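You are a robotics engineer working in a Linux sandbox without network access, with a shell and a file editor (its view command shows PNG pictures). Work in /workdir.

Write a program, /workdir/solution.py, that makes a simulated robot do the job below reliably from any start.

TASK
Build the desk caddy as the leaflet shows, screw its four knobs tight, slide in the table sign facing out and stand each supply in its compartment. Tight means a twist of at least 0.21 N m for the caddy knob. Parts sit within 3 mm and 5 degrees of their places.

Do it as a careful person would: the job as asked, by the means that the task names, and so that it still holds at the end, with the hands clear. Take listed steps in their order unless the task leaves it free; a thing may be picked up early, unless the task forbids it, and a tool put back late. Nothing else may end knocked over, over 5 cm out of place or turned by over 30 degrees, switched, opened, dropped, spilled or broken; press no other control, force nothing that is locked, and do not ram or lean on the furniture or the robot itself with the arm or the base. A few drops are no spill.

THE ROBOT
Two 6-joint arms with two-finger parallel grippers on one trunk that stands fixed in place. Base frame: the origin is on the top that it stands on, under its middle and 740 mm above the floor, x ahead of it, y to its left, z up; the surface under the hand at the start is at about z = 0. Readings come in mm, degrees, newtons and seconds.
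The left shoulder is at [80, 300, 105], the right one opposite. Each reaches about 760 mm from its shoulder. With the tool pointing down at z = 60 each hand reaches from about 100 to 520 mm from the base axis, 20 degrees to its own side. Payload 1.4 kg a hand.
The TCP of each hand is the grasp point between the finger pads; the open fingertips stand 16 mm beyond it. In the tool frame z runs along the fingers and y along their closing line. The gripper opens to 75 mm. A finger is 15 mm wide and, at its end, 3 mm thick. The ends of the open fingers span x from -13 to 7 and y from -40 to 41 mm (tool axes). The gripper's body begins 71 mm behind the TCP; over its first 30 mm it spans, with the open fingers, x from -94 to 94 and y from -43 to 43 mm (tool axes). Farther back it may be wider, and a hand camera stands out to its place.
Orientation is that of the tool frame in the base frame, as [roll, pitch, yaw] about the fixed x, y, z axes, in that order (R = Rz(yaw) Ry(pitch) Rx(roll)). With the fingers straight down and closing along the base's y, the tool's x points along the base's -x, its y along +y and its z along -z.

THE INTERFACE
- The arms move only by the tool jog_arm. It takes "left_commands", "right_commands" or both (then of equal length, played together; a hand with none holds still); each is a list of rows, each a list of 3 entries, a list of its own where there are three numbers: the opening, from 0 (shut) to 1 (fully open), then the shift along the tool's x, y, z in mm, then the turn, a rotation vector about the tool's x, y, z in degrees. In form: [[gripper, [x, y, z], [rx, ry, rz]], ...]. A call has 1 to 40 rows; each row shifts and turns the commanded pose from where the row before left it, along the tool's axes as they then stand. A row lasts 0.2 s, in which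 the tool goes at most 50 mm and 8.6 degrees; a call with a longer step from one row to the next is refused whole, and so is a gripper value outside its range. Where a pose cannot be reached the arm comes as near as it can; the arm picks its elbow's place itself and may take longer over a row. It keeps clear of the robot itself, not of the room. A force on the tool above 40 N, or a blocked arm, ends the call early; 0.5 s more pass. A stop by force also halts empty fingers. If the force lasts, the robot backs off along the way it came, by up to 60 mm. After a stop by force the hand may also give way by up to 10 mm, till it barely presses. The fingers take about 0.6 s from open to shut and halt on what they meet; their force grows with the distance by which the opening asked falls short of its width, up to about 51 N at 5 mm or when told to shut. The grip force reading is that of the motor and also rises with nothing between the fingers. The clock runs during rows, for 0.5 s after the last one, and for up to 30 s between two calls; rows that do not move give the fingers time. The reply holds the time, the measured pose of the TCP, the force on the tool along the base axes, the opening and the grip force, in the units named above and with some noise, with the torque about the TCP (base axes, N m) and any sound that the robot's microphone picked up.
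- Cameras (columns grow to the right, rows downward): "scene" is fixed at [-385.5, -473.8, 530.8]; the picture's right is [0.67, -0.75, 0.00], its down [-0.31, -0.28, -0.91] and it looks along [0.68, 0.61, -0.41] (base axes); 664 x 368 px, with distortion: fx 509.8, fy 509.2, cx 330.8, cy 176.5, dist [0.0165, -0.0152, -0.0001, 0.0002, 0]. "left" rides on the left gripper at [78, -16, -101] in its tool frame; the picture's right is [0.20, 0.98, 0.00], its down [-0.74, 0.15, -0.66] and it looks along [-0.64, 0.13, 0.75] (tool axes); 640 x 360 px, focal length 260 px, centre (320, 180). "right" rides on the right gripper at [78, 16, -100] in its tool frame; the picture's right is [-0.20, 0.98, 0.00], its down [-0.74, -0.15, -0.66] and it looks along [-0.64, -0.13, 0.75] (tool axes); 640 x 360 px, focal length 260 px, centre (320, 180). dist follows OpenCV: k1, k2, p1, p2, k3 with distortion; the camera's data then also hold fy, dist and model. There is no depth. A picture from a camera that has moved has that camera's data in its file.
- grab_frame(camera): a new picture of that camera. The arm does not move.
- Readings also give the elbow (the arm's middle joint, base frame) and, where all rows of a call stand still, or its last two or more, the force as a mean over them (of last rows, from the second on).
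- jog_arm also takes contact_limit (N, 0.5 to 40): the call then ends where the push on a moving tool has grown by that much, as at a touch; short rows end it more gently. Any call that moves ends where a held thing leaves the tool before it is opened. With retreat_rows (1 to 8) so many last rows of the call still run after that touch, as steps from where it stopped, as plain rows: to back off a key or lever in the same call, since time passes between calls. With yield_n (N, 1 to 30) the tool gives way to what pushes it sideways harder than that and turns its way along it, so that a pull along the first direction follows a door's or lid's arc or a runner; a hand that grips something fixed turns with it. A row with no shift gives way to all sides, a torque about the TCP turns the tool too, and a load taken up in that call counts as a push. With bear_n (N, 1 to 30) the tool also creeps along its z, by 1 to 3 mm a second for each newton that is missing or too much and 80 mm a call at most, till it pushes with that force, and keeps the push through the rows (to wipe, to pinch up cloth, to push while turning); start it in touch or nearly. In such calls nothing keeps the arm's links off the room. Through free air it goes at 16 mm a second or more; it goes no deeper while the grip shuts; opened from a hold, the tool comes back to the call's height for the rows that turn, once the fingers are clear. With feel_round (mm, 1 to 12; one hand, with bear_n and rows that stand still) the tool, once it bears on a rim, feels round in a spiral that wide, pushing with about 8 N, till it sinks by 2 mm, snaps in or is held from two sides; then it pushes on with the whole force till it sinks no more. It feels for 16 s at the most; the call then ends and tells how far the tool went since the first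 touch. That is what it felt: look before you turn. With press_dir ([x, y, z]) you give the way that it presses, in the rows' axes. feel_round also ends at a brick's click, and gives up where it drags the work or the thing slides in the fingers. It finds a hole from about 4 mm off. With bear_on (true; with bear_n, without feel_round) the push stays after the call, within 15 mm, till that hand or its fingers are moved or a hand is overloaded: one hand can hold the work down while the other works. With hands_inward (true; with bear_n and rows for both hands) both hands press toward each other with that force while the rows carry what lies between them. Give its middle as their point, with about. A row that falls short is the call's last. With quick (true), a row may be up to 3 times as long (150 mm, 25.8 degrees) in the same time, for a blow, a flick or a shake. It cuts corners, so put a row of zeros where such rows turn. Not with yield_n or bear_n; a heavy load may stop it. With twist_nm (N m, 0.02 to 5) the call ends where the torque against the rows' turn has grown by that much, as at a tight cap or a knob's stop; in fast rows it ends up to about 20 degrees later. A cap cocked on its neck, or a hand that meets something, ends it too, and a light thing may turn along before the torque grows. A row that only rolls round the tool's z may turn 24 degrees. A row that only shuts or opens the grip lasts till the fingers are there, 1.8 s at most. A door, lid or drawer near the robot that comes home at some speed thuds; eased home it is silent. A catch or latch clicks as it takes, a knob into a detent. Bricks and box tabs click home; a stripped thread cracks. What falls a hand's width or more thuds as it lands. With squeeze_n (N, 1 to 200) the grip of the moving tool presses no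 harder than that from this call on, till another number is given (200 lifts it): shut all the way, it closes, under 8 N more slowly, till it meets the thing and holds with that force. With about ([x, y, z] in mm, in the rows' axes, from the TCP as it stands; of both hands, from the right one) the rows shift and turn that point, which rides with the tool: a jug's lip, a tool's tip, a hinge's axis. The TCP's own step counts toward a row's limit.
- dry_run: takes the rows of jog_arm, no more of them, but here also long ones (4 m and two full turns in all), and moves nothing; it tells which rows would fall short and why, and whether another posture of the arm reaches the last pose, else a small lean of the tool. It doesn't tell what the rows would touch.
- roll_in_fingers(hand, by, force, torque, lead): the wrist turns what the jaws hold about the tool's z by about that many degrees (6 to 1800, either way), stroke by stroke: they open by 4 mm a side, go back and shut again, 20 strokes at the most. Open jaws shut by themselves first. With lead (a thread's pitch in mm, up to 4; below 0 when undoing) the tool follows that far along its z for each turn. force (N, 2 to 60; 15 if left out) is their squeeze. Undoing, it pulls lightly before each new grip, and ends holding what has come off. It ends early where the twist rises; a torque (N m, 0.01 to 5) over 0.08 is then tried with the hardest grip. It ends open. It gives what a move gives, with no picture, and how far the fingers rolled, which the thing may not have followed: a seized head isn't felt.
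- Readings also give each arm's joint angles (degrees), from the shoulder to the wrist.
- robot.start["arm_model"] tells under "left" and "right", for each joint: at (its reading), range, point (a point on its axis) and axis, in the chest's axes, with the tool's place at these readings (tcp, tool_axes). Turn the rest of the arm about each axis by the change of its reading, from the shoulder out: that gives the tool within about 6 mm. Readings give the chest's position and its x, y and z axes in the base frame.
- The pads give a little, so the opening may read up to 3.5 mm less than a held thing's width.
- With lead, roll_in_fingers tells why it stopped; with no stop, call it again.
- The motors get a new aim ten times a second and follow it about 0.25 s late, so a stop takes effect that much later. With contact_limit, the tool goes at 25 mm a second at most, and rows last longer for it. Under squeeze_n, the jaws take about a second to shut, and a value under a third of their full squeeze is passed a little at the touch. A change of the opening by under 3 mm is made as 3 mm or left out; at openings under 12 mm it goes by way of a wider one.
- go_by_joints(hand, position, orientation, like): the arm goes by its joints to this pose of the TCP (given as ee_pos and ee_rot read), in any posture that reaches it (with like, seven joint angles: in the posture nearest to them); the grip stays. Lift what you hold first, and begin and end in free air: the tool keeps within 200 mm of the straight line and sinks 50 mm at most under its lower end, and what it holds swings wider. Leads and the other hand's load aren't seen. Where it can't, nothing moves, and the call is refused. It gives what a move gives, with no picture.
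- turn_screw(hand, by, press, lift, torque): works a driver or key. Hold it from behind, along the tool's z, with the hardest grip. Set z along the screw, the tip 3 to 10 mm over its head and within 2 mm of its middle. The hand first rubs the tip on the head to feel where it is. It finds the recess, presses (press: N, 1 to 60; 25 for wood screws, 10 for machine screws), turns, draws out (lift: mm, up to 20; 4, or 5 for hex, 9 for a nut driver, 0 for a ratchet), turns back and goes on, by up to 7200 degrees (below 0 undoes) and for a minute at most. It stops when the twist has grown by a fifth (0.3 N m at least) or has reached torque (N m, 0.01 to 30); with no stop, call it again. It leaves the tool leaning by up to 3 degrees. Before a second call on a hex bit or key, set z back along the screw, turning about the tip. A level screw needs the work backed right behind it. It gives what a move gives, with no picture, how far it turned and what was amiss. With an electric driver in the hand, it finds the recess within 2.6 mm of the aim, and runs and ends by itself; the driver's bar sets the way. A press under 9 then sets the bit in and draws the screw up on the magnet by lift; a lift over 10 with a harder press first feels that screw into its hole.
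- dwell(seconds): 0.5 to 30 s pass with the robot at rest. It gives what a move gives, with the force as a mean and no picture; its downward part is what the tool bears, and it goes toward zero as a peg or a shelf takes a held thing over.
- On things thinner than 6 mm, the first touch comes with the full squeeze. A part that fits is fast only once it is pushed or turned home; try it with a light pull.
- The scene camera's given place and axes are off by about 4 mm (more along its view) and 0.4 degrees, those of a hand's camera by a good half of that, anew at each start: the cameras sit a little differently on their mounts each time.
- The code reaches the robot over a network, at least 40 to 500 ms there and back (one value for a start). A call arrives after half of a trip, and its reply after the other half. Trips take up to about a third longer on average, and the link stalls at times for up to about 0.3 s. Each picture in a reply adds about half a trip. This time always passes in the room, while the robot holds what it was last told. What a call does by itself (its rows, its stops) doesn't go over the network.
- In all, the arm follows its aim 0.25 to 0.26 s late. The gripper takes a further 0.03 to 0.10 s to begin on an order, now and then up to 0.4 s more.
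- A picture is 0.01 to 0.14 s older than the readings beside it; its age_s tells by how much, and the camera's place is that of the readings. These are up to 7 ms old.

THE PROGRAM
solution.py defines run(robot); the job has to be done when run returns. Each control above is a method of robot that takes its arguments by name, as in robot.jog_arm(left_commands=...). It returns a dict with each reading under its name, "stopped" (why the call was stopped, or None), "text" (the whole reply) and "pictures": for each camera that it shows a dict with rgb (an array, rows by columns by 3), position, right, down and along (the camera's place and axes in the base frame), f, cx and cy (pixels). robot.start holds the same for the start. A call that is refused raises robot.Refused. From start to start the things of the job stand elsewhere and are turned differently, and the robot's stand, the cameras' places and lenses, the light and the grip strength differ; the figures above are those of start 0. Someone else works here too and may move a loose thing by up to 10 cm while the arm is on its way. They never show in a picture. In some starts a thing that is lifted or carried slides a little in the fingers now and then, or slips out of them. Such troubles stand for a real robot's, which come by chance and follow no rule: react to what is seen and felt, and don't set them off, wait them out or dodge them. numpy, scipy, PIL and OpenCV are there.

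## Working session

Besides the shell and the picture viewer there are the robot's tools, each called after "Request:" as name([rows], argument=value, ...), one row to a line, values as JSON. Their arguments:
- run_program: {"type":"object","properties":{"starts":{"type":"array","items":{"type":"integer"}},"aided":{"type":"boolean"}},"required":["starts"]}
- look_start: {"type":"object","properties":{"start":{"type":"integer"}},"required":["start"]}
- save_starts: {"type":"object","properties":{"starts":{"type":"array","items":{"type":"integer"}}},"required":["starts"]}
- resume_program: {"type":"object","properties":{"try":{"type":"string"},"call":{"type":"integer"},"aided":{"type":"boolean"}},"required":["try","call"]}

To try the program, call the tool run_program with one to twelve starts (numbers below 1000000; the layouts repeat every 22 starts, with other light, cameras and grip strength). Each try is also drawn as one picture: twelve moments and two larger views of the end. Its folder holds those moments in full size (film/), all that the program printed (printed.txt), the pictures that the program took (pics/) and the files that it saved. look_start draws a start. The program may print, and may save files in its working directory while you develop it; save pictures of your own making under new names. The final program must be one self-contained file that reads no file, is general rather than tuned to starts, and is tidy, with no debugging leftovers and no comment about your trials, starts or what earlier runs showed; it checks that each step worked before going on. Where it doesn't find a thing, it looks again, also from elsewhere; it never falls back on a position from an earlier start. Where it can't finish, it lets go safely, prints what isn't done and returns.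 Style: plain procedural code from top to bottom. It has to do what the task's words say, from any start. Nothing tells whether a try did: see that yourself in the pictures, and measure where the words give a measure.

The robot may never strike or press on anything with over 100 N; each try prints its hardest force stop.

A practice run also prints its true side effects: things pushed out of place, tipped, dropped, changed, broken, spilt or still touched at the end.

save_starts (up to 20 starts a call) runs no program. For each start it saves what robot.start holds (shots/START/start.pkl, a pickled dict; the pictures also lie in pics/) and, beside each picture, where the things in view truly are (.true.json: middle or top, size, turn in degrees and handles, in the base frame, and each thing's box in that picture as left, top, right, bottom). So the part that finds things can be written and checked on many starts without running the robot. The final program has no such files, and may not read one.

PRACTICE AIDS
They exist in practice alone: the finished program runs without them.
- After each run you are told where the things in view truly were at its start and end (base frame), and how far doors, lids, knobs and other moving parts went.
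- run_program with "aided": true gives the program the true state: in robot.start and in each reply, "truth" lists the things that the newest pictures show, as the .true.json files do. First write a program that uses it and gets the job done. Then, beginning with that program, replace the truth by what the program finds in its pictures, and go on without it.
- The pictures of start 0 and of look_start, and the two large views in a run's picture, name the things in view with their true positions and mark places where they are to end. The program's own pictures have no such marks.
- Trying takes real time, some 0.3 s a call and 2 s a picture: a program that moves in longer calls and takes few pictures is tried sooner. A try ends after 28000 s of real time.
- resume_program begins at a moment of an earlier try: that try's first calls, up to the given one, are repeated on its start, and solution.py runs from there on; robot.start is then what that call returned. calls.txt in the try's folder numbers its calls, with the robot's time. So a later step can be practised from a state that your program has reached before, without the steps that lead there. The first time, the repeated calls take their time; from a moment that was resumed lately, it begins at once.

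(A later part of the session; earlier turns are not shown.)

```bash
cd /workdir && cat src/c_vision.py src/d_motion.py
```

```text
# ---------------------------------------------------------------- pictures

def make_view(picture, camera):
    """A picture with its camera's pose and, for each colour, how much each pixel looks like it."""
    rgb = picture["rgb"].astype(np.float32)
    log = np.log(cv2.GaussianBlur(rgb, (0, 0), 0.8) + 6)
    a, b, light = log[..., 0] - log[..., 1], log[..., 2] - log[..., 1], log.max(2)
    table = (a < -0.06) & (a > -0.26) & (b < 0.0) & (b > -0.24) & (log[..., 1] > 4.3)
    if table.mean() > 0.03:
        a, b, light = a - np.median(a[table]) - 0.13, b - np.median(b[table]) - 0.11, light - np.median(light[table])
    else:
        light = light - 4.95
    like = np.zeros((OTHER + 1,) + a.shape, np.float32)
    like[TABLE] = band(a, -0.3, -0.22, -0.08, -0.03) * band(b, -0.36, -0.26, -0.03, 0.05) * ramp(light, -1.1, -0.8)
    like[WOOD] = band(a, 0.0, 0.07, 0.22, 0.32) * band(b, -0.75, -0.55, -0.2, -0.12) * ramp(light, -1.0, -0.7)
    like[BROWN] = band(a, 0.1, 0.22, 0.5, 0.62) * band(b, -0.95, -0.8, -0.24, -0.15)
    like[RED] = ramp(a, 0.45, 0.65) * ramp(b + 0.6 * a, -0.1, 0.15)
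    like[YELLOW] = band(a, -0.1, 0.0, 0.32, 0.42) * ramp(b, -0.62, -0.85)
    like[GREEN] = ramp(a, -0.25, -0.42) * ramp(b, -0.25, -0.42)
    like[BLUE] = ramp(b, 0.15, 0.35) * ramp(a, 0.02, -0.1)
    like[TEAL] = ramp(a, -0.28, -0.42) * band(b, -0.28, -0.18, 0.1, 0.2)
    like[WHITE] = band(a, -0.08, -0.04, 0.05, 0.09) * band(b, -0.2, -0.14, 0.06, 0.12) * ramp(light, -0.6, -0.35)
    like[ORANGE] = ramp(a, 0.4, 0.52) * ramp(b + 0.6 * a, -0.15, -0.35)
    like[PURPLE] = ramp(a, 0.08, 0.2) * ramp(b, 0.2, 0.35)
    like[BLACK] = band(a, -0.16, -0.09, 0.1, 0.18) * band(b, -0.32, -0.22, 0.12, 0.2) * ramp(light, -0.45, -0.75)
    return dict(rgb=rgb, like=like, blurred={}, camera=camera, focal=picture["f"],
                centre=np.array([picture["cx"], picture["cy"]]) - 0.5)


def project(view, points):
    local = apply(inv(view["camera"]), points)
    return view["focal"] * local[..., :2] / np.maximum(local[..., 2:], 1) + view["centre"]


def rays(view, pixels):
    flat = (pixels - view["centre"]) / view["focal"]
    return np.concatenate([flat, np.ones(pixels.shape[:-1] + (1,))], -1) @ view["camera"][:3, :3].T


def inside(view, pixels, border=3):
    height, width = view["rgb"].shape[:2]
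    return ((pixels > border) & (pixels < np.array([width, height]) - 1 - border)).all(-1)


def sample(image, pixels):
    pixels = pixels.astype(np.float32)
    return cv2.remap(image, pixels[..., 0], pixels[..., 1], cv2.INTER_LINEAR, borderMode=cv2.BORDER_REPLICATE)


def blurred(view, colour, blur):
    if (colour, blur) not in view["blurred"]:
        view["blurred"][colour, blur] = cv2.GaussianBlur(view["like"][colour], (0, 0), blur)
    return view["blurred"][colour, blur]


# ---------------------------------------------------------------- fitting shapes to pictures

def cast(bodies, eye, directions):
    """The nearest hit along each ray: how far along, on which body, and its colour."""
    count = len(directions)
    far, who, colour = np.full(count, 1e9), np.full(count, -1), np.full(count, -1)
    for n, body in enumerate(bodies):
        model, start = body["model"], apply(inv(body["pose"]), eye)
        d = directions @ body["pose"][:3, :3]
        d = np.where(np.abs(d) < 1e-9, 1e-9, d)
        enter = np.full((count, len(model["low"])), -1e9)
        leave = -enter
        for i in range(3):
            u, v = np.outer(1 / d[:, i], model["low"][:, i] - start[i]), np.outer(1 / d[:, i], model["high"][:, i] - start[i])
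            enter, leave = np.maximum(enter, np.minimum(u, v)), np.minimum(leave, np.maximum(u, v))
        round_ones = model["cylinders"]
        to_axis, flat = round_ones[:, :2] - start[:2], (d[:, :2] ** 2).sum(1)[:, None]
        middle = d[:, :2] @ to_axis.T / flat
        half = np.sqrt(np.maximum(middle ** 2 - ((to_axis ** 2).sum(1) - (round_ones[:, 2] - 0.03) ** 2) / flat, 0))
        u, v = np.outer(1 / d[:, Z], round_ones[:, 3] - start[Z]), np.outer(1 / d[:, Z], round_ones[:, 4] - start[Z])
        enter = np.c_[enter, np.maximum(middle - half, np.minimum(u, v))]
        leave = np.c_[leave, np.minimum(middle + half, np.maximum(u, v))]
        for planes in model["hulls"]:
            rate = d @ planes[:, :3].T + 1e-12
            at = -(planes[:, :3] @ start + planes[:, 3]) / rate
            enter = np.c_[enter, np.where(rate < 0, at, -1e9).max(1)]
            leave = np.c_[leave, np.where(rate > 0, at, 1e9).min(1)]
        hits = np.where((enter < leave) & (enter > 0), enter, 1e9)
        first, nearest = hits.argmin(1), hits.min(1)
        nearer = nearest < far
        far[nearer], who[nearer], colour[nearer] = nearest[nearer], n, model["colours"][first[nearer]]
    return far, who, colour


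def visible_edges(view, bodies):
    """Edge points of the first body that can be seen, their normals in the picture and the colours beside them."""
    model, T, eye = bodies[0]["model"], bodies[0]["pose"], view["camera"][:3, 3]
    points, directions = [model["points"]], [model["directions"]]
    for x, y, radius, z0, z1, _ in model["cylinders"]:
        dx, dy = apply(inv(T), eye)[:2] - (x, y)
        if np.hypot(dx, dy) > 1.2 * radius and z1 - z0 >= 2:
            heights = spaced(z0, z1, model["step"])[:, None] * [0, 0, 1]
            for a in np.arctan2(dy, dx) + np.arccos(radius / np.hypot(dx, dy)) * np.array([1, -1]):
                points.append([x + radius * np.cos(a), y + radius * np.sin(a), 0] + heights)
                directions.append(np.tile([0, 0, 1.0], (len(heights), 1)))
    points, directions = np.vstack(points), np.vstack(directions)
    world = apply(T, points)
    seen = inside(view, project(view, world)) & ((world - eye) @ view["camera"][:3, Z] > 20)
    seen[seen] = cast(bodies, eye, world[seen] - eye)[0] > 0.997
    points, pixels = points[seen], project(view, world[seen])
    along = project(view, apply(T, points + 0.1 * directions[seen])) - pixels
    normals = along[:, ::-1] * [-1, 1] / (np.linalg.norm(along, axis=1)[:, None] + 1e-9)
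    sides = np.array([cast(bodies, eye, rays(view, pixels + s * normals))[2] for s in (-1.2, 1.2)]).T
    return dict(points=points, normals=normals, sides=sides)


def match_by_colour(view, pixels, edges, reach):
    """For each edge point, where along its normal the expected colours change, and how clearly."""
    steps, sides = np.arange(-reach - 3, reach + 3.01), edges["sides"]
    lines = pixels[:, None] + steps[:, None] * edges["normals"][:, None]
    profile, used = np.zeros(lines.shape[:2]), np.zeros(len(pixels))
    for colour in set(np.unique(sides)) - {-1, OTHER}:
        for side, sign in ((0, 1), (1, -1)):
            chosen = (sides[:, side] == colour) & (sides[:, 1 - side] != colour)
            if chosen.any():
                profile[chosen] += sign * sample(view["like"][colour], lines[chosen])
                used[chosen] += 1
    mean = (profile[:, :-2] + profile[:, 1:-1] + profile[:, 2:]) / 3
    change, steps = (mean[:, :-3] - mean[:, 3:]) / np.maximum(used, 1)[:, None], (steps[5:] + steps[:-5]) / 2
    best = (change * np.exp(-0.5 * (steps / (1.3 * reach)) ** 2)).argmax(1)
    return steps[best], ramp(change[np.arange(len(best)), best], 0.35, 0.7)


def match_by_contrast(view, pixels, edges, reach):
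    """For each edge point, where along its normal the nearest clear edge lies, to a fraction of a pixel."""
    steps, normals = np.arange(-reach - 1.5, reach + 1.51, 0.5), edges["normals"]
    lines = pixels[:, None] + steps[:, None] * normals[:, None]
    profile = sum(sample(view["rgb"], lines + k * (normals[:, ::-1] * [1, -1])[:, None]) for k in (-1, 0, 1)) / 3
    change, steps = np.linalg.norm(profile[:, 3:] - profile[:, :-3], axis=2), (steps[3:] + steps[:-3]) / 2
    peaks = (change[:, 1:-1] >= change[:, 2:]) & (change[:, 1:-1] > change[:, :-2])
    best = (peaks * change[:, 1:-1] * np.exp(-0.5 * (steps[1:-1] / (0.7 * reach)) ** 2)).argmax(1)
    rows = np.arange(len(best))
    before, top, after = (change[rows, best + k] for k in range(3))
    at = steps[best + 1] + 0.25 * (before - after) / np.minimum(before - 2 * top + after, -1e-6)
    return np.clip(at, -reach, reach), peaks[rows, best] * ramp(top, 6, 30)


ROUGH_TO_FINE = [(match_by_colour, 9), (match_by_colour, 5), (match_by_colour, 3),
                 (match_by_contrast, 2.5), (match_by_contrast, 1.5), (match_by_contrast, 1.5)]


def fit(view, bodies, leeway, expected=None, stages=ROUGH_TO_FINE):
    """Moves the first body till its edges lie on those in the picture; returns the share that does.

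    leeway tells how far the body may be from the expected pose, along and about its own axes.
    """
    body, pull, share = bodies[0], np.diag(1.0 / np.square(leeway)), 0.0
    expected = body["pose"] if expected is None else expected
    for match, reach in stages:
        edges = visible_edges(view, bodies)
        points, normals = edges["points"], edges["normals"]
        if len(points) < 8:
            return 0.0
        pixels = project(view, apply(body["pose"], points))
        shift, clarity = match(view, pixels, edges, reach)
        goal = pixels + shift[:, None] * normals
        for cut in (2.0, 1.0, 0.6, 0.6):
            T = inv(view["camera"]) @ body["pose"]
            local = apply(T, points)
            misfit = ((goal - view["focal"] * local[:, :2] / local[:, 2:] - view["centre"]) * normals).sum(1)
            slope = np.c_[normals, -(normals * local[:, :2]).sum(1) / local[:, 2]] * view["focal"] / local[:, 2:] @ T[:3, :3]
            slope = np.c_[slope, np.radians(np.cross(points, slope))]
            weight = clarity * np.maximum(0, 1 - (misfit / (cut * reach)) ** 2) ** 2 / (0.4 * reach) ** 2
            step = np.linalg.solve(slope.T @ (slope * weight[:, None]) + pull,
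                                   slope.T @ (weight * misfit) - pull @ offset(expected, body["pose"]))
            body["pose"] = nudge(body["pose"], step)
        outline = edges["sides"][:, 0] != edges["sides"][:, 1]
        share = ((clarity > 0.2) & (np.abs(misfit) < 0.8))[outline].sum() / max(outline.sum(), 8)
    return share


def outline_scores(view, bodies, poses, blur=3):
    """For each of these poses of the first body, how well the colours change across its outline."""
    edges = visible_edges(view, bodies)
    chosen = np.flatnonzero(edges["sides"][:, 0] != edges["sides"][:, 1])
    chosen = chosen[::1 + len(chosen) // 150]
    scores = np.zeros(len(poses))
    if len(chosen) < 8:
        return scores
    pixels = project(view, apply(poses, edges["points"][chosen]))
    normals, sides = edges["normals"][chosen], edges["sides"][chosen]
    for colour in set(np.unique(sides)) - {OTHER}:
        image = blurred(view, max(colour, TABLE), blur)
        for side, sign in ((0, -1), (1, 1)):
            k = sides[:, side] == colour
            if k.any():
                across = sign * blur * normals[k]
                scores += (sample(image, pixels[:, k] + across) - sample(image, pixels[:, k] - across)).sum(1)
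    return scores / len(chosen)


def shifted(T, span, step, turns=(0,)):
    """Poses on a level grid round T, each with these turns."""
    grid = np.arange(-span, span + 1e-6, step)
    shifts = pose(np.array([(x, y, 0) for x in grid for y in grid]))
    return (shifts[:, None] @ T @ pose(R=spin(Z, np.array(turns, float)))).reshape(-1, 4, 4)


def colour_share(view, bodies):
    """How much the visible part of the first body has the colours that it should have."""
    pixels = project(view, apply(bodies[0]["pose"], bodies[0]["model"]["points"]))
    (u0, v0), (u1, v1) = pixels.min(0), pixels.max(0)
    grid = np.stack(np.meshgrid(np.linspace(u0, u1, 30), np.linspace(v0, v1, 30)), -1).reshape(-1, 2)
    grid = grid[inside(view, grid)]
    _, who, colour = cast(bodies, view["camera"][:3, 3], rays(view, grid))
    mine = (who == 0) & (colour != OTHER)
    columns, rows = grid[mine].round().astype(int).T
    return view["like"][colour[mine], rows, columns].sum() / max(mine.sum(), 20)


# ---------------------------------------------------------------- where the hands really are

def read_pose(reading, hand):
    return pose(reading[hand + "_ee_pos"], Rotation.from_euler("xyz", reading[hand + "_ee_rot"], degrees=True).as_matrix())


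def motor_joints(job, hand):
    return joints_for(hand, read_pose(job["reading"], hand))


def true_pose(job, hand, q=None):
    """The fingers' real pose at these motor readings, or at the present ones."""
    error = job["error"][hand]
    return pose(error[6:]) @ tool_at(hand, (motor_joints(job, hand) if q is None else q) + error[:6])


def joints_to_reach(job, hand, T):
    """The motor readings at which the fingers really have the pose T."""
    error = job["error"][hand]
    return joints_for(hand, pose(-error[6:]) @ T) - error[:6]


def other(hand):
    return "left" if hand == "right" else "right"


# ---------------------------------------------------------------- keeping clear

FINGER_BALLS = np.array([(3, 1.5, 13, 3), (-4, 1.5, 7, 3), (4, 2.5, 2, 4), (-11, 2, 0, 4), (2, 3, -12, 6), (-19, 2, -12, 6),
                         (0, 6, -28, 9), (-28, 4, -28, 8), (0, 10, -47, 13), (-36, 6, -50, 12), (2, 13, -60, 14)])
BODY_BALLS = np.array([(x, y, -90, 24) for x in (-70, -38, -4) for y in (-20, 20)] + [(-44, 0, -125, 45), (40, 0, -112, 16)])
MAST_BALLS = np.array([(0, 0, 5, 52), (0, 0, 55, 38)] + [(-0.34 * (z - 60), 0, z, 28) for z in range(90, 620, 30)])
LEAFLET_SLOPE, LEAFLET_HEIGHT, SIDE_STEP = 0.4, 290, 10


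def arm_balls(job, hand, q, width):
    """Centres and radii of balls that cover the hand, and of balls that cover the arm's links."""
    error = job["error"][hand]
    joints, T = arm_chain(hand, q + error[:6])
    fingers = [FINGER_BALLS * [1, s, 1, 1] + [0, s * width / 2, 0, 0] for s in (1, -1)]
    local = np.vstack(fingers + [BODY_BALLS, [[*job["mount"][hand][:3, 3], 22]]])
    links = [a + (b - a) * k / count for a, b, count in zip(joints, joints[1:], (5, 5, 1)) for k in range(1, count + 1)]
    return (apply(T, local[:, :3]) + error[6:], local[:, 3]), (np.stack(links, -2) + error[6:], np.full(len(links), 44.0))


def gap_to_thing(thing, centres, radii):
    model, local = thing["model"], apply(inv(thing["pose"]), centres)[..., None, :]
    beyond = np.maximum(model["low"] - local, local - model["high"])
    round_ones = model["cylinders"]
    beside = np.linalg.norm(local[..., :2] - round_ones[:, :2], axis=-1) - round_ones[:, 2]
    over = np.maximum(round_ones[:, 3] - local[..., Z], local[..., Z] - round_ones[:, 4])
    gaps = [np.linalg.norm(np.maximum(d, 0), axis=-1) + np.minimum(d.max(-1), 0) for d in (beyond, np.stack([beside, over], -1))]
    return (np.concatenate(gaps, -1).min(-1) - radii).min(-1)


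def gap_to_balls(centres, radii, other_centres, other_radii):
    distance = np.linalg.norm(centres[..., :, None, :] - other_centres[..., None, :, :], axis=-1)
    return (distance - radii[:, None] - other_radii).min((-1, -2))


def gap_to_room(job, centres, radii):
    """Clearance from the leaflets that lean at the far side of the table and from the walls."""
    x, y, z = np.moveaxis(centres, -1, 0)
    far_edge, (right, left) = job["far edge"], job["side edges"]
    front = far_edge[np.clip((y / SIDE_STEP).astype(int) + len(far_edge) // 2, 0, len(far_edge) - 1)]
    leaflet = np.maximum((front + LEAFLET_SLOPE * z - x) / np.hypot(1, LEAFLET_SLOPE), z - LEAFLET_HEIGHT)
    return (np.minimum.reduce([leaflet, job["back wall"] - x, left - y, y - right]) - radii).min(-1)


def clearance(job, hand, q, width, load=None, ignore=()):
    """For each row of q, the least gap from the arm and its load, (model, grip), to anything else."""
    (centres, radii), (links, link_radii) = arm_balls(job, hand, q, width)
    gaps = [(centres[..., Z] - radii - job["floor"]).min(-1) * (1 if job["floor"] else 4)]
    if load:
        carried = apply(true_pose(job, hand, q) @ load[1], load[0]["points"][::3])
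        centres, radii = np.concatenate([centres, carried], -2), np.r_[radii, np.zeros(carried.shape[-2])]
    column = np.array([arm_root(h) + [0, 0, z] for h in SIDE for z in (-80, -40, 0)])
    gaps.append(gap_to_balls(centres, radii, column, np.full(len(column), 55.0)))
    gaps.append(gap_to_balls(centres, radii, links[..., :4, :], link_radii[:4]))
    centres, radii = np.concatenate([centres, links], -2), np.r_[radii, link_radii]
    gaps += [gap_to_room(job, centres, radii), gap_to_balls(centres, radii, MAST_BALLS[:, :3], MAST_BALLS[:, 3])]
    for their_centres, their_radii in arm_balls(job, other(hand), motor_joints(job, other(hand)), 75):
        gaps.append(gap_to_balls(centres, radii, their_centres[::2], their_radii[::2] + 20))
    for thing in standing_things(job):
        near = (np.linalg.norm(centres - thing["pose"][:3, 3], axis=-1) - radii).min(0) < 190
        if near.any() and not any(thing is t for t in ignore):
            gaps.append(gap_to_thing(thing, centres[:, near], radii[near]))
    return np.nan_to_num(np.min(gaps, 0), nan=-999)


def standing_things(job):
    """What stands on the table by itself; parts that are built in belong to the caddy's shape."""
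    return [t for t in job["things"] if t["state"] == "loose"]


def load_of(job, hand):
    thing = job["held"][hand]
    return thing and (thing["model"], thing["grip"])


# ---------------------------------------------------------------- moving

USUAL_LAG, FRICTION_LAG = np.zeros(6), np.array([0.35, 0.55, 0.4, 0.55, 0.6, 0.35])


def take_reading(job, hand, reading, resync):
    job["reading"] = reading
    now = motor_joints(job, hand)
    job["aim"][hand] = now if resync or reading["stopped"] else np.clip(job["aim"][hand], now - 2.5, now + 2.5)
    return reading


def drive(job, hand, path, rest=1, **options):
    """Leads the motors' aim through these joint angles, one row each, and lets the arm come to rest."""
    poses = tool_at(hand, np.vstack([job["aim"][hand], *path]))
    opening = float(np.clip(job["opening"][hand] / 75, 0, 1))
    rows = [[opening, step[:3].tolist(), step[3:].tolist()] for step in map(offset, poses[:-1], poses[1:])]
    rows += [[opening, [0, 0, 0], [0, 0, 0]]] * rest
    for first in range(0, len(rows), 40):
        reading = job["robot"].jog_arm(**{hand + "_commands": rows[first:first + 40]}, **options)
        if reading["stopped"]:
            break
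    job["aim"][hand] = path[-1] if len(path) else job["aim"][hand]
    return take_reading(job, hand, reading, "bear_n" in options or "yield_n" in options)


def joint_path(hand, start, end, mm=42, degrees=7.5):
    """Joint angles from start to end, in even steps no longer than given."""
    fine = tool_at(hand, np.linspace(start, end, 13))
    steps = offset(fine[:-1], fine[1:]) * 12
    count = max(np.linalg.norm(steps[:, :3], axis=1).max() / mm, np.linalg.norm(steps[:, 3:], axis=1).max() / degrees)
    return np.linspace(start, end, int(count) + 2)[1:]


def straight_path(job, hand, start, end, mm=30, degrees=6):
    """Motor angles that lead the fingers straight from one real pose to another."""
    step = offset(start, end)
    count = int(max(np.linalg.norm(step[:3]) / mm, np.linalg.norm(step[3:]) / degrees)) + 1
    return joints_to_reach(job, hand, between(start, end, count))


def move_straight(job, hand, goal, mm=30, degrees=6, **options):
    path = straight_path(job, hand, true_pose(job, hand, job["aim"][hand]), goal, mm, degrees)
    if joint_room(path).min() < 0.2:
        raise RuntimeError("a pose is out of reach")
    return drive(job, hand, path, **options)


def lifted(hand, q, height, inward):
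    """A posture with the wrist higher and nearer to the arm's root; the hand tilts outward as far as it has to."""
    T = tool_at(hand, q)
    wrist = apply(T, WRIST_IN_TOOL)
    out = (wrist - arm_root(hand)) * [1, 1, 0]
    reach = np.linalg.norm(out)
    goal = wrist + [0, 0, height] - out / reach * min(inward, reach - 170)
    for tilt in range(0, 70, 5):
        R = Rotation.from_rotvec(np.cross(out / reach, [0, 0, 1]) * tilt, degrees=True).as_matrix() @ T[:3, :3]
        higher = joints_for(hand, pose(goal - R @ WRIST_IN_TOOL, R))
        if joint_room(higher) > min(1.0, joint_room(q)):
            return higher
    return q


def free_way(job, hand, start, end, room=22):
    """A path between two postures that keeps clear of everything, or None."""
    width, load = max(job["opening"][hand], job["reading"][hand + "_gripper_width"]), load_of(job, hand)
    at_ends = clearance(job, hand, np.array([start, end]), width, load)
    for height, inward in ((0, 0), (40, 0), (80, 0), (130, 0), (80, 100), (180, 60), (130, 200), (220, 300)):
        stops = [start, lifted(hand, start, height, inward), lifted(hand, end, height, inward), end] if height else [start, end]
        fine = np.vstack([joint_path(hand, a, b, 15, 5) for a, b in zip(stops, stops[1:])])
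        places = tool_at(hand, fine)[:, :3, 3]
        from_ends = np.linalg.norm(places[:, None] - tool_at(hand, np.array([start, end]))[:, :3, 3], axis=2)
        needed = np.minimum(room, (at_ends - 2 + 0.1 * from_ends).min(1))
        if (clearance(job, hand, fine, width, load) >= needed).all():
            return np.vstack([joint_path(hand, a, b) for a, b in zip(stops, stops[1:])])
    return None


def travel(job, hand, q):
    """Takes the arm through free air to this posture."""
    path = free_way(job, hand, job["aim"][hand], q)
    if path is None:
        raise RuntimeError("there is no free way")
    if drive(job, hand, path)["stopped"]:
        raise RuntimeError("the arm met something on its way")


def set_opening(job, hand, width, **options):
    job["opening"][hand] = width
    return drive(job, hand, [], **options)[hand + "_gripper_width"]


def park(job, hand):
    travel(job, hand, np.array([-15, -35, 85, 80, 90, 0.0]))


def approach(job, hand, goal, lags, back):
    """Backs off and comes to the goal with every joint well under way in the direction that it will keep.

    The joints' friction then leaves much the same lag behind the aim each time; lags collects it.
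    """
    q = joints_to_reach(job, hand, goal)
    run_up = joints_to_reach(job, hand, pose(back) @ goal) - q
    sense = lags[0][1] if lags else np.where(run_up < 0, -1, 1)
    q = q + (np.mean([lag for lag, _ in lags[-4:]], 0) if lags else USUAL_LAG - FRICTION_LAG * sense)
    away = q + sense * np.maximum(np.abs(run_up), 1.3)
    if not min(joint_room(q), joint_room(away)) > 0.2:
        raise RuntimeError("a pose is out of reach")
    drive(job, hand, np.vstack([joint_path(hand, job["aim"][hand], away, 25, 5), [away], joint_path(hand, away, q, 3, 1)]))
    lags.append((job["aim"][hand] - motor_joints(job, hand), sense))


def carry_on(job, hand, shift, mm=8, **options):
    """Moves the aim straight on by this shift in the room's axes."""
    start = true_pose(job, hand, job["aim"][hand])
    return move_straight(job, hand, pose(shift) @ start, mm, **options)
```

```bash
cd /workdir && cat src/e_looking.py src/f_survey.py src/h_skills.py src/z_main.py
```

```text
# ---------------------------------------------------------------- looking with the hand cameras

VIEW_SLOPES = np.array([1.23, 0.69], np.float32)
ON_TABLE = [30, 30, 2, 0.6, 0.6, 20]
IN_FINGERS = [1.5, 1, 0.7, 0.5, 1.0, 0.5]


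def look(job, hand):
    view = make_view(job["robot"].grab_frame(camera=hand)["pictures"][hand], None)
    width = job["reading"][hand + "_gripper_width"]
    view.update(hand=hand, joints=motor_joints(job, hand), fingers=finger_model(width), free=open_view(job, hand, width))
    place_camera(job, view)
    if job["held"][hand]:
        job["held"][hand]["pose"] = view["tool"] @ job["held"][hand]["grip"]
    return view


def place_camera(job, view):
    view["tool"] = true_pose(job, view["hand"], view["joints"])
    view["camera"] = view["tool"] @ job["mount"][view["hand"]]


def scene(job, view, thing):
    """The thing, followed by all that may hide it in this view or lie behind it."""
    around = standing_things(job) + [t for t in [job["held"][view["hand"]]] if t]
    near = [t for t in around if t is not thing and np.linalg.norm((t["pose"] - thing["pose"])[:2, 3]) < 170]
    return [thing, dict(model=view["fingers"], pose=view["tool"])] + near


def measure_mount(job, views):
    """Finds where the camera really sits on its hand from the outline of the open fingers."""
    hand, found = views[0]["hand"], []
    for view in views:
        fingers = dict(model=view["fingers"], pose=view["tool"])
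        share = fit(view, [fingers], [2.5, 2.5, 2.5, 0.25, 0.25, 0.25], stages=[(match_by_colour, 16)] + ROUGH_TO_FINE)
        found.append((share, inv(fingers["pose"]) @ view["camera"]))
    job["mount"][hand] = max(found, key=lambda f: f[0])[1]


def open_view(job, hand, width):
    """A coarse picture of where the hand does not block its camera's view."""
    grid = np.stack(np.meshgrid(np.linspace(-1, 1, 80) * VIEW_SLOPES[0], np.linspace(-1, 1, 45) * VIEW_SLOPES[1], [1.0]), -1)
    mount, held = job["mount"][hand], job["held"][hand]
    bodies = [dict(model=finger_model(width), pose=np.eye(4))] + ([dict(held, pose=held["grip"])] if held else [])
    free = cast(bodies, mount[:3, 3], grid.reshape(-1, 3) @ mount[:3, :3].T)[1] < 0
    return cv2.erode(free.reshape(45, 80).astype(np.uint8), np.ones((3, 3)), borderValue=0)


def sight_of(cameras, free, points):
    """How well a camera at each of these poses sees each point: 0 if hidden, 1 if near and from above."""
    local = apply(inv(cameras), points).astype(np.float32)
    slopes = local[..., :2] / np.maximum(local[..., 2:], 1) / VIEW_SLOPES
    columns, rows = np.moveaxis(((np.clip(slopes, -1, 1) + 1) * [39.5, 22]).round().astype(int), -1, 0)
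    distance = np.linalg.norm(local, axis=-1)
    return free[rows, columns] * np.minimum(1, (300 / distance) ** 2) * ramp(cameras[..., 2, 3:] / distance, 0.15, 0.5)


def viewpoints(job, hand, points, count=1500):
    """Free postures that see some of these points, and how well each sees each of them."""
    q = job["random"].uniform([-140, -65, 15, 10, 50, -110], [140, 75, 150, 82, 130, 110], (30000, 6))
    tools = true_pose(job, hand, q)
    useful = (tools[:, 2, 2] < -0.55) & (tools[:, 2, 3] > job["floor"] + 50) & (tools[:, 2, 3] < 340)
    q, cameras = q[useful], tools[useful] @ job["mount"][hand]
    width = job["reading"][hand + "_gripper_width"]
    free = open_view(job, hand, width)
    promise = sight_of(cameras, free, points[::1 + len(points) // 40]).mean(1)
    chosen = np.argsort(-promise * job["random"].uniform(0.2, 1, len(q)))[:count]
    chosen = chosen[(promise[chosen] > 0) & (clearance(job, hand, q[chosen], width, load_of(job, hand)) > 30)]
    return q[chosen], sight_of(cameras[chosen], free, points)


def effort(job, hand, postures):
    return np.abs(postures - job["aim"][hand]).sum(-1)


def look_over(job, hand, points, count, earlier=()):
    """Takes pictures that together show these points best, beyond what the earlier ones show."""
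    postures, sight = viewpoints(job, hand, points, 4000)
    known = sum((sight_of(v["camera"], v["free"], points) for v in earlier), np.zeros(len(points)))
    chosen, views = [], []
    for _ in range(min(count, len(postures))):
        gain = (np.sqrt(known + sight + 0.02) - np.sqrt(known + 0.02)).sum(1)
        for k in chosen:
            gain *= ramp(np.abs(postures - postures[k]).sum(1), 0, 120)
        chosen.append(gain.argmax())
        known = known + sight[chosen[-1]]
    while chosen:
        q = postures[chosen.pop(effort(job, hand, postures[chosen]).argmin())]
        if free_way(job, hand, job["aim"][hand], q) is not None:
            travel(job, hand, q)
            views.append(look(job, hand))
    return views


# ---------------------------------------------------------------- calibration

def solve_errors(job, sightings):
    """Joint errors and shifts of both arms, and the base's place, that explain all sightings of the base."""
    base = job["caddy"]
    usual = np.tile([3, 3, 3, 3, 3, 3, 4, 4, 4.0], 2)

    def misfit(x):
        errors = dict(job, error=dict(left=x[:9], right=x[9:18]))
        found = np.array([true_pose(errors, hand, q) @ seen for hand, q, seen, _ in sightings])
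        noise = np.array([s[3] for s in sightings])[:, None] * [0.7, 0.7, 0.7, 0.25, 0.25, 0.2]
        return np.r_[(offset(upright(x[18], x[19], 0, x[20]), found) / noise).ravel(), x[:18] / usual]

    start = np.r_[job["error"]["left"], job["error"]["right"], base["pose"][:2, 3], yaw_of(base["pose"])]
    x = least_squares(misfit, start, loss="soft_l1", f_scale=2).x
    job["error"] = dict(left=x[:9], right=x[9:18])
    base["pose"] = upright(x[18], x[19], 0, x[20])


def most_telling(job, hand, postures, done):
    """The posture whose picture adds most to what is known about the arm's errors."""
    def slopes(q):
        def base_seen(error):
            return inv(true_pose(dict(error={hand: error}), hand, q)) @ job["caddy"]["pose"]
        return np.stack([offset(base_seen(np.zeros(9)), base_seen(e)) for e in np.eye(9)], -1) / np.c_[[1, 1, 1, 0.3, 0.3, 0.3]]

    known = np.eye(9) / 9 + sum((s.T @ s for s in map(slopes, done)), np.zeros((9, 9)))
    new = slopes(postures)
    gain = np.linalg.slogdet(known + np.swapaxes(new, 1, 2) @ new)[1]
    return postures[np.argmax(gain - 0.004 * effort(job, hand, postures))]


def sight_base(job, view, sightings, span):
    """Fits the base freely to this view and, if it is there, learns from it."""
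    seen = dict(job["caddy"])
    bodies = [seen, dict(model=view["fingers"], pose=view["tool"])]
    for reach, step, turns, blur in ((span, 6, range(-12, 13, 4), 5), (9, 3, (-3, 0, 3), 3)):
        poses = shifted(seen["pose"], reach, step, turns)
        seen["pose"] = poses[outline_scores(view, bodies, poses, blur).argmax()]
    share = fit(view, bodies, [30, 30, 20, 5, 5, 10], stages=[(match_by_colour, 14)] * 2 + ROUGH_TO_FINE)
    note("sight base", view["hand"], share, colour_share(view, bodies), offset(job["caddy"]["pose"], seen["pose"]))
    if share < 0.5 or colour_share(view, bodies) < 0.5:
        return False
    away = np.linalg.norm((view["camera"] - seen["pose"])[:3, 3])
    sightings.append((view["hand"], view["joints"], inv(view["tool"]) @ seen["pose"], max(1, (away / 280) ** 2)))
    solve_errors(job, sightings)
    return True


def calibrate(job, hand, sightings, views):
    """Looks at the base from several postures to learn how the real hand differs from its readings."""
    done, outline = [], np.array([(x, y, 10) for x in (-75, 0, 75) for y in (-75, 0, 75)])
    for attempt in range(14):
        if attempt in (0, 2):
            postures, sight = viewpoints(job, hand, apply(job["caddy"]["pose"], outline), 3000)
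            whole = sight.min(1)
            postures = postures[whole > max(0.12, 0.5 * whole.max(initial=0))][:250]
        if len(done) == 8 or len(postures) == 0:
            break
        q = most_telling(job, hand, postures, done)
        postures = postures[(postures != q).any(1)]
        if free_way(job, hand, job["aim"][hand], q) is not None:
            travel(job, hand, q)
            views.append(look(job, hand))
            if sight_base(job, views[-1], sightings, 72 if len(done) < 3 else 24):
                done.append(views[-1]["joints"])
    return len(done) >= 4


# ---------------------------------------------------------------- finding one thing again

def groove_signs(view, bodies):
    """For each side of a post, evidence for (above zero) or against a groove, from its top and its face."""
    eye, solid = view["camera"][:3, 3], dict(model=SOLID_POST, pose=bodies[0]["pose"])
    signs = np.zeros(4)
    for k, side in enumerate(solid["pose"] @ pose(R=spin(Z, 90.0 * np.arange(4)))):
        spots = [(8.5, 66)] * 2
        if apply(inv(side), eye)[X] - 12 > 0.6 * abs(apply(inv(side), eye)[Y]):
            spots += [(12, z) for z in (25, 35, 45, 55)]
        points = apply(side, np.array([(x, y, z) for x, z in spots for y in (0, -7.5, 7.5)]))
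        pixels = project(view, points)
        seen = (inside(view, pixels) & (cast([solid] + bodies[1:], eye, points - eye)[0] > 0.99)).reshape(-1, 3).all(1)
        colours = np.log(sample(view["rgb"], pixels[None])[0] + 6).reshape(-1, 3, 3)
        contrast = np.linalg.norm(colours[:, :1] - colours[:, 1:], axis=2).min(1)
        signs[k] = (np.minimum(contrast, 0.5) - 0.17)[seen].sum()
    return signs * min(1.0, 200 / np.linalg.norm(eye - solid["pose"][:3, 3])) ** 2


def locate(job, view, thing, span=6):
    """Fits a standing thing to this view within span of where it was; tells whether it is there."""
    seen = dict(thing)
    bodies = [seen] + scene(job, view, thing)[1:]
    round_one = len(thing["model"]["low"]) == 0
    turns = [0] if round_one else range(-45, 45, 9) if thing["model"] is POST else (-6, -3, 0, 3, 6)
    for reach, step, angles, blur in ((span, 4, turns, 4), (4, 1.5, [0] if round_one else (-3, 0, 3), 2))[span < 10:]:
        poses = shifted(seen["pose"], reach, step, angles)
        seen["pose"] = poses[outline_scores(view, bodies, poses, blur).argmax()]
    level = upright(*seen["pose"][:2, 3], thing["height"], yaw_of(seen["pose"]))
    share = fit(view, bodies, ON_TABLE[:5] + [0.01 if round_one else 20], level, ROUGH_TO_FINE[1:])
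    if thing["model"] is POST:
        unmoved = (np.abs(offset(thing["pose"], seen["pose"])) < 12).all()
        signs = groove_signs(view, bodies) + unmoved * thing.get("grooves", 0)
        quarter = np.argmax(signs + np.roll(signs, -1))
        seen["grooves"] = np.roll(signs, -quarter)
        note("grooves", quarter, seen["grooves"])
        if quarter:
            seen["pose"], level = seen["pose"] @ upright(0, 0, 0, 90 * quarter), level @ upright(0, 0, 0, 90 * quarter)
            share = fit(view, bodies, ON_TABLE, level, ROUGH_TO_FINE[2:])
    colours = colour_share(view, bodies)
    note("locate", thing["name"], share, colours, offset(thing["pose"], seen["pose"]))
    if share < 0.4 or colours < 0.3:
        return False
    thing.update(seen)
    return True


def locate_in_hand(job, view, thing):
    """Fits the held thing to this view; tells whether it is in the fingers. The grip is the median of fits that agree."""
    seen, tool = dict(thing), view["tool"]
    bodies = [seen] + scene(job, view, thing)[1:]
    leeway = np.abs(thing["grip"][:3, :3].T) @ np.reshape(IN_FINGERS, (2, 3)).T
    share = fit(view, bodies, leeway.T.ravel(), tool @ thing["first grip"], ROUGH_TO_FINE[1:])
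    colours = colour_share(view, bodies)
    note("in hand", thing["name"], share, colours, offset(tool @ thing["grip"], seen["pose"]))
    if share < 0.4 or colours < 0.3:
        return False
    slid = np.abs(offset(tool @ thing["grip"], seen["pose"])).max() > 1.5
    thing["fits"] = ([] if slid else thing["fits"][-4:]) + [offset(tool @ thing["first grip"], seen["pose"])]
    thing["grip"] = nudge(thing["first grip"], np.median(thing["fits"], 0))
    thing["pose"] = tool @ thing["grip"]
    return True


# ---------------------------------------------------------------- finding everything on the table

def table_places(step):
    """A grid over the part of the table that the arms may reach."""
    return np.stack(np.meshgrid(np.arange(-100, 721, step), np.arange(-1000, 1061, step), [0.0], indexing="ij"), -1)[:, :, 0]


def seen_at(view, image, points):
    """The image's values where these points appear."""
    return sample(image, project(view, points.reshape(-1, 3)).reshape(-1, points.shape[-2], 2)).reshape(points.shape[:-1])


def widened(view, colour, pixels):
    return cv2.dilate(view["like"][colour], np.ones((pixels, pixels)))


def base_guesses(views):
    """Poses at which a view shows a wooden square with the four stripes round it, the best first."""
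    guesses, places = [], table_places(10).reshape(-1, 3)
    inner = np.array([(x, y, FLOOR) for x in (-40, 0, 40) for y in (-40, 0, 40)])
    stripe = np.array([(x, y, FLOOR) for x in (-22, 0, 22) for y in (-54, -63, -72)])
    for view in views:
        sight = sight_of(view["camera"], view["free"], places)
        near = np.flatnonzero((sight > 0.15) & (places[:, X] < 480))
        near = near[seen_at(view, view["like"][WOOD], places[near, None] + inner).mean(1) > 0.5] if len(near) else near
        if len(near):
            poses = (pose(places[near])[:, None] @ pose(R=spin(Z, np.arange(0, 360.0, 10))))[:800].reshape(-1, 4, 4)
            stripes = [seen_at(view, widened(view, colour, 5), apply(poses @ upright(0, 0, 0, 90 * k), stripe))
                       for k, colour in enumerate((RED, YELLOW, GREEN, BLUE))]
            scores = np.reshape(stripes, (4, -1, 3, 3)).max(3).mean((0, 2))
            scores *= seen_at(view, view["like"][WOOD], apply(poses, inner)).mean(1)
            guesses.append((scores.max() * sight[near[scores.argmax() // 36]] ** 0.2, poses[scores.argmax()], view))
    return sorted(guesses, key=lambda guess: -guess[0])


def nearest_hands(job, place):
    return sorted(job["hands"], key=lambda hand: np.linalg.norm(arm_root(hand) - place))


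def places_near(hand, radius):
    places = table_places(45).reshape(-1, 3)
    return places[(np.linalg.norm(places - arm_root(hand), axis=1) < radius) & (places[:, X] < 560)]


def get_bearings(job):
    """Looks over the table with both hands, finds the base and calibrates on it; returns the views."""
    views, sightings = [], []
    for hand in SIDE:
        first = look(job, hand)
        park(job, hand)
        measure_mount(job, [first, look(job, hand)])
        set_opening(job, hand, 0)
    for _ in range(3):
        for hand in SIDE:
            views += look_over(job, hand, places_near(hand, 680), 7, [v for v in views if v["hand"] == hand])
            park(job, hand)
        for score, job["caddy"]["pose"], view in base_guesses(views)[:6]:
            note("base guess", score, job["caddy"]["pose"][:2, 3], yaw_of(job["caddy"]["pose"]))
            if sight_base(job, view, sightings, 18):
                break
        if sightings:
            break
    else:
        raise RuntimeError("the base is nowhere to be seen")
    job["caddy"]["state"] = "loose"
    for hand in nearest_hands(job, job["caddy"]["pose"][:3, 3]):
        if not calibrate(job, hand, sightings, views):
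            job["hands"].remove(hand)
        park(job, hand)
    for view in views:
        place_camera(job, view)
    return [view for view in views if view["hand"] in job["hands"]]


# ---------------------------------------------------------------- picking up

def grasp_at(point, yaw=0, tilt=0):
    """The tool's pose in a thing's frame, with the middle of the pads at this point."""
    return pose(point, spin(Z, yaw) @ spin(Y, -tilt) @ DOWN) @ pose([2, 0, 0])


def pick(job, hand, thing, grasp, width, squeeze=200):
    """Takes a standing thing with this grasp; width is the opening on the way in."""
    job["opening"][hand] = width
    travel(job, hand, joints_to_reach(job, hand, thing["pose"] @ grasp @ pose([0, 0, -70])))
    if not locate(job, look(job, hand), thing, 30):
        return False
    lags, way_in = [], (thing["pose"] @ grasp)[:3, Z]
    for _ in range(4):
        approach(job, hand, thing["pose"] @ grasp @ pose([0, 0, -22]), lags, -12 * way_in)
        view = look(job, hand)
        if not locate(job, view, thing):
            return False
        miss = offset(thing["pose"] @ grasp @ pose([0, 0, -22]), view["tool"])
        note("pick miss", miss, lags[-1][0])
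        if (np.abs(miss) < [2, 1.6, 5, 1.5, 1.5, 1.5]).all():
            break
    carry_on(job, hand, (22 - miss[Z]) * way_in)
    view = look(job, hand)
    locate(job, view, thing)
    note("at grasp", offset(thing["pose"] @ grasp, view["tool"]))
    held_width = set_opening(job, hand, 0, rest=6, squeeze_n=squeeze)
    note("width", held_width)
    step = offset(thing["pose"] @ grasp, view["tool"]) * [1, 0, 1, 0, 1, 0]
    thing.update(state="held", grip=inv(nudge(grasp, step)), fits=[])
    thing["first grip"], job["held"][hand] = thing["grip"], thing
    carry_on(job, hand, [0, 0, 40])
    return locate_in_hand(job, look(job, hand), thing)


# ---------------------------------------------------------------- putting parts in

SEARCH = [(0, 0), (0, 0.7), (0, -0.7), (0.7, 0), (-0.7, 0), (0, 0), (0.7, 1.2), (-0.7, -1.2), (-0.7, 1.2), (0.7, -1.2), (1.4, 0), (-1.4, 0)]


def from_seat(job, hand, seat):
    """How far the held part is from its seat in the caddy, along and about the seat's axes."""
    return offset(job["caddy"]["pose"] @ seat, true_pose(job, hand) @ job["held"][hand]["grip"])


def line_up(job, hand, place, tolerance, lags):
    """Brings the held part to this place over the caddy, guided by the camera."""
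    thing, caddy = job["held"][hand], job["caddy"]
    for attempt in range(8):
        approach(job, hand, caddy["pose"] @ place @ inv(thing["grip"]), lags, [0, 0, 10])
        view = look(job, hand)
        if not (locate(job, view, caddy) and locate_in_hand(job, view, thing)):
            return False
        miss = from_seat(job, hand, place)
        note("line up miss", miss, lags[-1][0])
        if (np.abs(miss) < np.array([tolerance, tolerance, 2.5, 0.9, 0.9, 0.6]) * (1 + attempt / 8)).all():
            break
    return True


def lower_to(job, hand, seat, height):
    """Lowers the held part toward this height over its seat; tells how high it has come to rest."""
    aimed = offset(job["caddy"]["pose"] @ seat, true_pose(job, hand, job["aim"][hand]) @ job["held"][hand]["grip"])[Z]
    carry_on(job, hand, [0, 0, height - aimed + job["sag"]], mm=4)
    note("lower", height, from_seat(job, hand, seat), job["reading"][hand + "_wrist_force"])
    return from_seat(job, hand, seat)[Z]


def jiggle(job, hand, seat, size):
    """Shifts and turns the held part a little each way, to free it from an edge."""
    frame, start = job["caddy"]["pose"] @ seat, true_pose(job, hand, job["aim"][hand])
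    steps = size * np.array([(1, 0, 0), (0, 1, 1), (-1, 0, 0), (0, -1, -1), (1, 0, -1), (-1, 0, 1), (0, 0, 0)])
    poses = [frame @ upright(x, y, 0, yaw) @ inv(frame) @ start for x, y, yaw in steps]
    drive(job, hand, joints_to_reach(job, hand, np.array(poses)))
    note("jiggle", from_seat(job, hand, seat))
    return from_seat(job, hand, seat)[Z]


def slide_down(job, hand, seat, start, end):
    """Leads the held part down between two heights, freeing it where it catches; tells whether it got there."""
    for height in np.linspace(start, end, int((start - end) / 9) + 2)[1:]:
        reached = lower_to(job, hand, seat, height - 3 * (height == end))
        for size in (1.5, 2.5):
            if reached > height + (1.8 if height == end else 3.5):
                reached = jiggle(job, hand, seat, size)
        if reached > height + (1.8 if height == end else 3.5):
            return False
    return True


def insert(job, hand, seat, entry, end, tolerance):
    """Feels for the mouth of the seat, entry above it, and slides the held part down to the height end."""
    thing, lags = job["held"][hand], []
    travel(job, hand, joints_to_reach(job, hand, job["caddy"]["pose"] @ raised(seat, entry + 20) @ inv(thing["grip"])))
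    for x, y in SEARCH:
        if not line_up(job, hand, raised(seat @ upright(x, y), entry + 3), tolerance, lags):
            return False
        job["sag"] = true_pose(job, hand, job["aim"][hand])[Z, 3] - true_pose(job, hand)[Z, 3]
        if lower_to(job, hand, seat, entry - 7) < entry - 3.5 and slide_down(job, hand, seat, entry - 7, end):
            return True
        lower_to(job, hand, seat, entry + 10)
        locate_in_hand(job, look(job, hand), thing)
    return False


def let_go(job, hand, wider=16, back=50):
    """Takes the push off, opens the fingers and draws them back."""
    carry_on(job, hand, [0, 0, true_pose(job, hand)[Z, 3] - true_pose(job, hand, job["aim"][hand])[Z, 3] + job["sag"]])
    set_opening(job, hand, job["reading"][hand + "_gripper_width"] + wider, rest=3)
    job["held"][hand] = None
    carry_on(job, hand, [0, 0, back], mm=15)


def build_in(job, thing, seat):
    thing.update(state="built", seat=seat)
    built = [(t["model"], t["seat"]) for t in job["things"] if t["state"] == "built"]
    job["caddy"]["model"] = joined([(BASE, np.eye(4))] + built)


def new_job(robot):
    job = dict(robot=robot, reading=robot.start, things=[], random=np.random.default_rng(0),
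               error={hand: np.zeros(9) for hand in SIDE}, held=dict.fromkeys(SIDE), aim={}, opening={}, mount={})
    job.update({"far edge": np.full(301, 410.0), "back wall": 600, "side edges": (-570, 570), "floor": 125})
    job["hands"], job["caddy"] = list(SIDE), dict(name="caddy", model=BASE, height=0, state="lost")
    job["things"].append(job["caddy"])
    for hand in SIDE:
        picture = robot.start["pictures"][hand]
        axes = Rotation.from_matrix(np.array([picture["right"], picture["down"], picture["along"]]).T).as_matrix()
        job["mount"][hand] = inv(read_pose(robot.start, hand)) @ pose(picture["position"], axes)
        job["aim"][hand] = motor_joints(job, hand)
        job["opening"][hand] = 75
    return job
```

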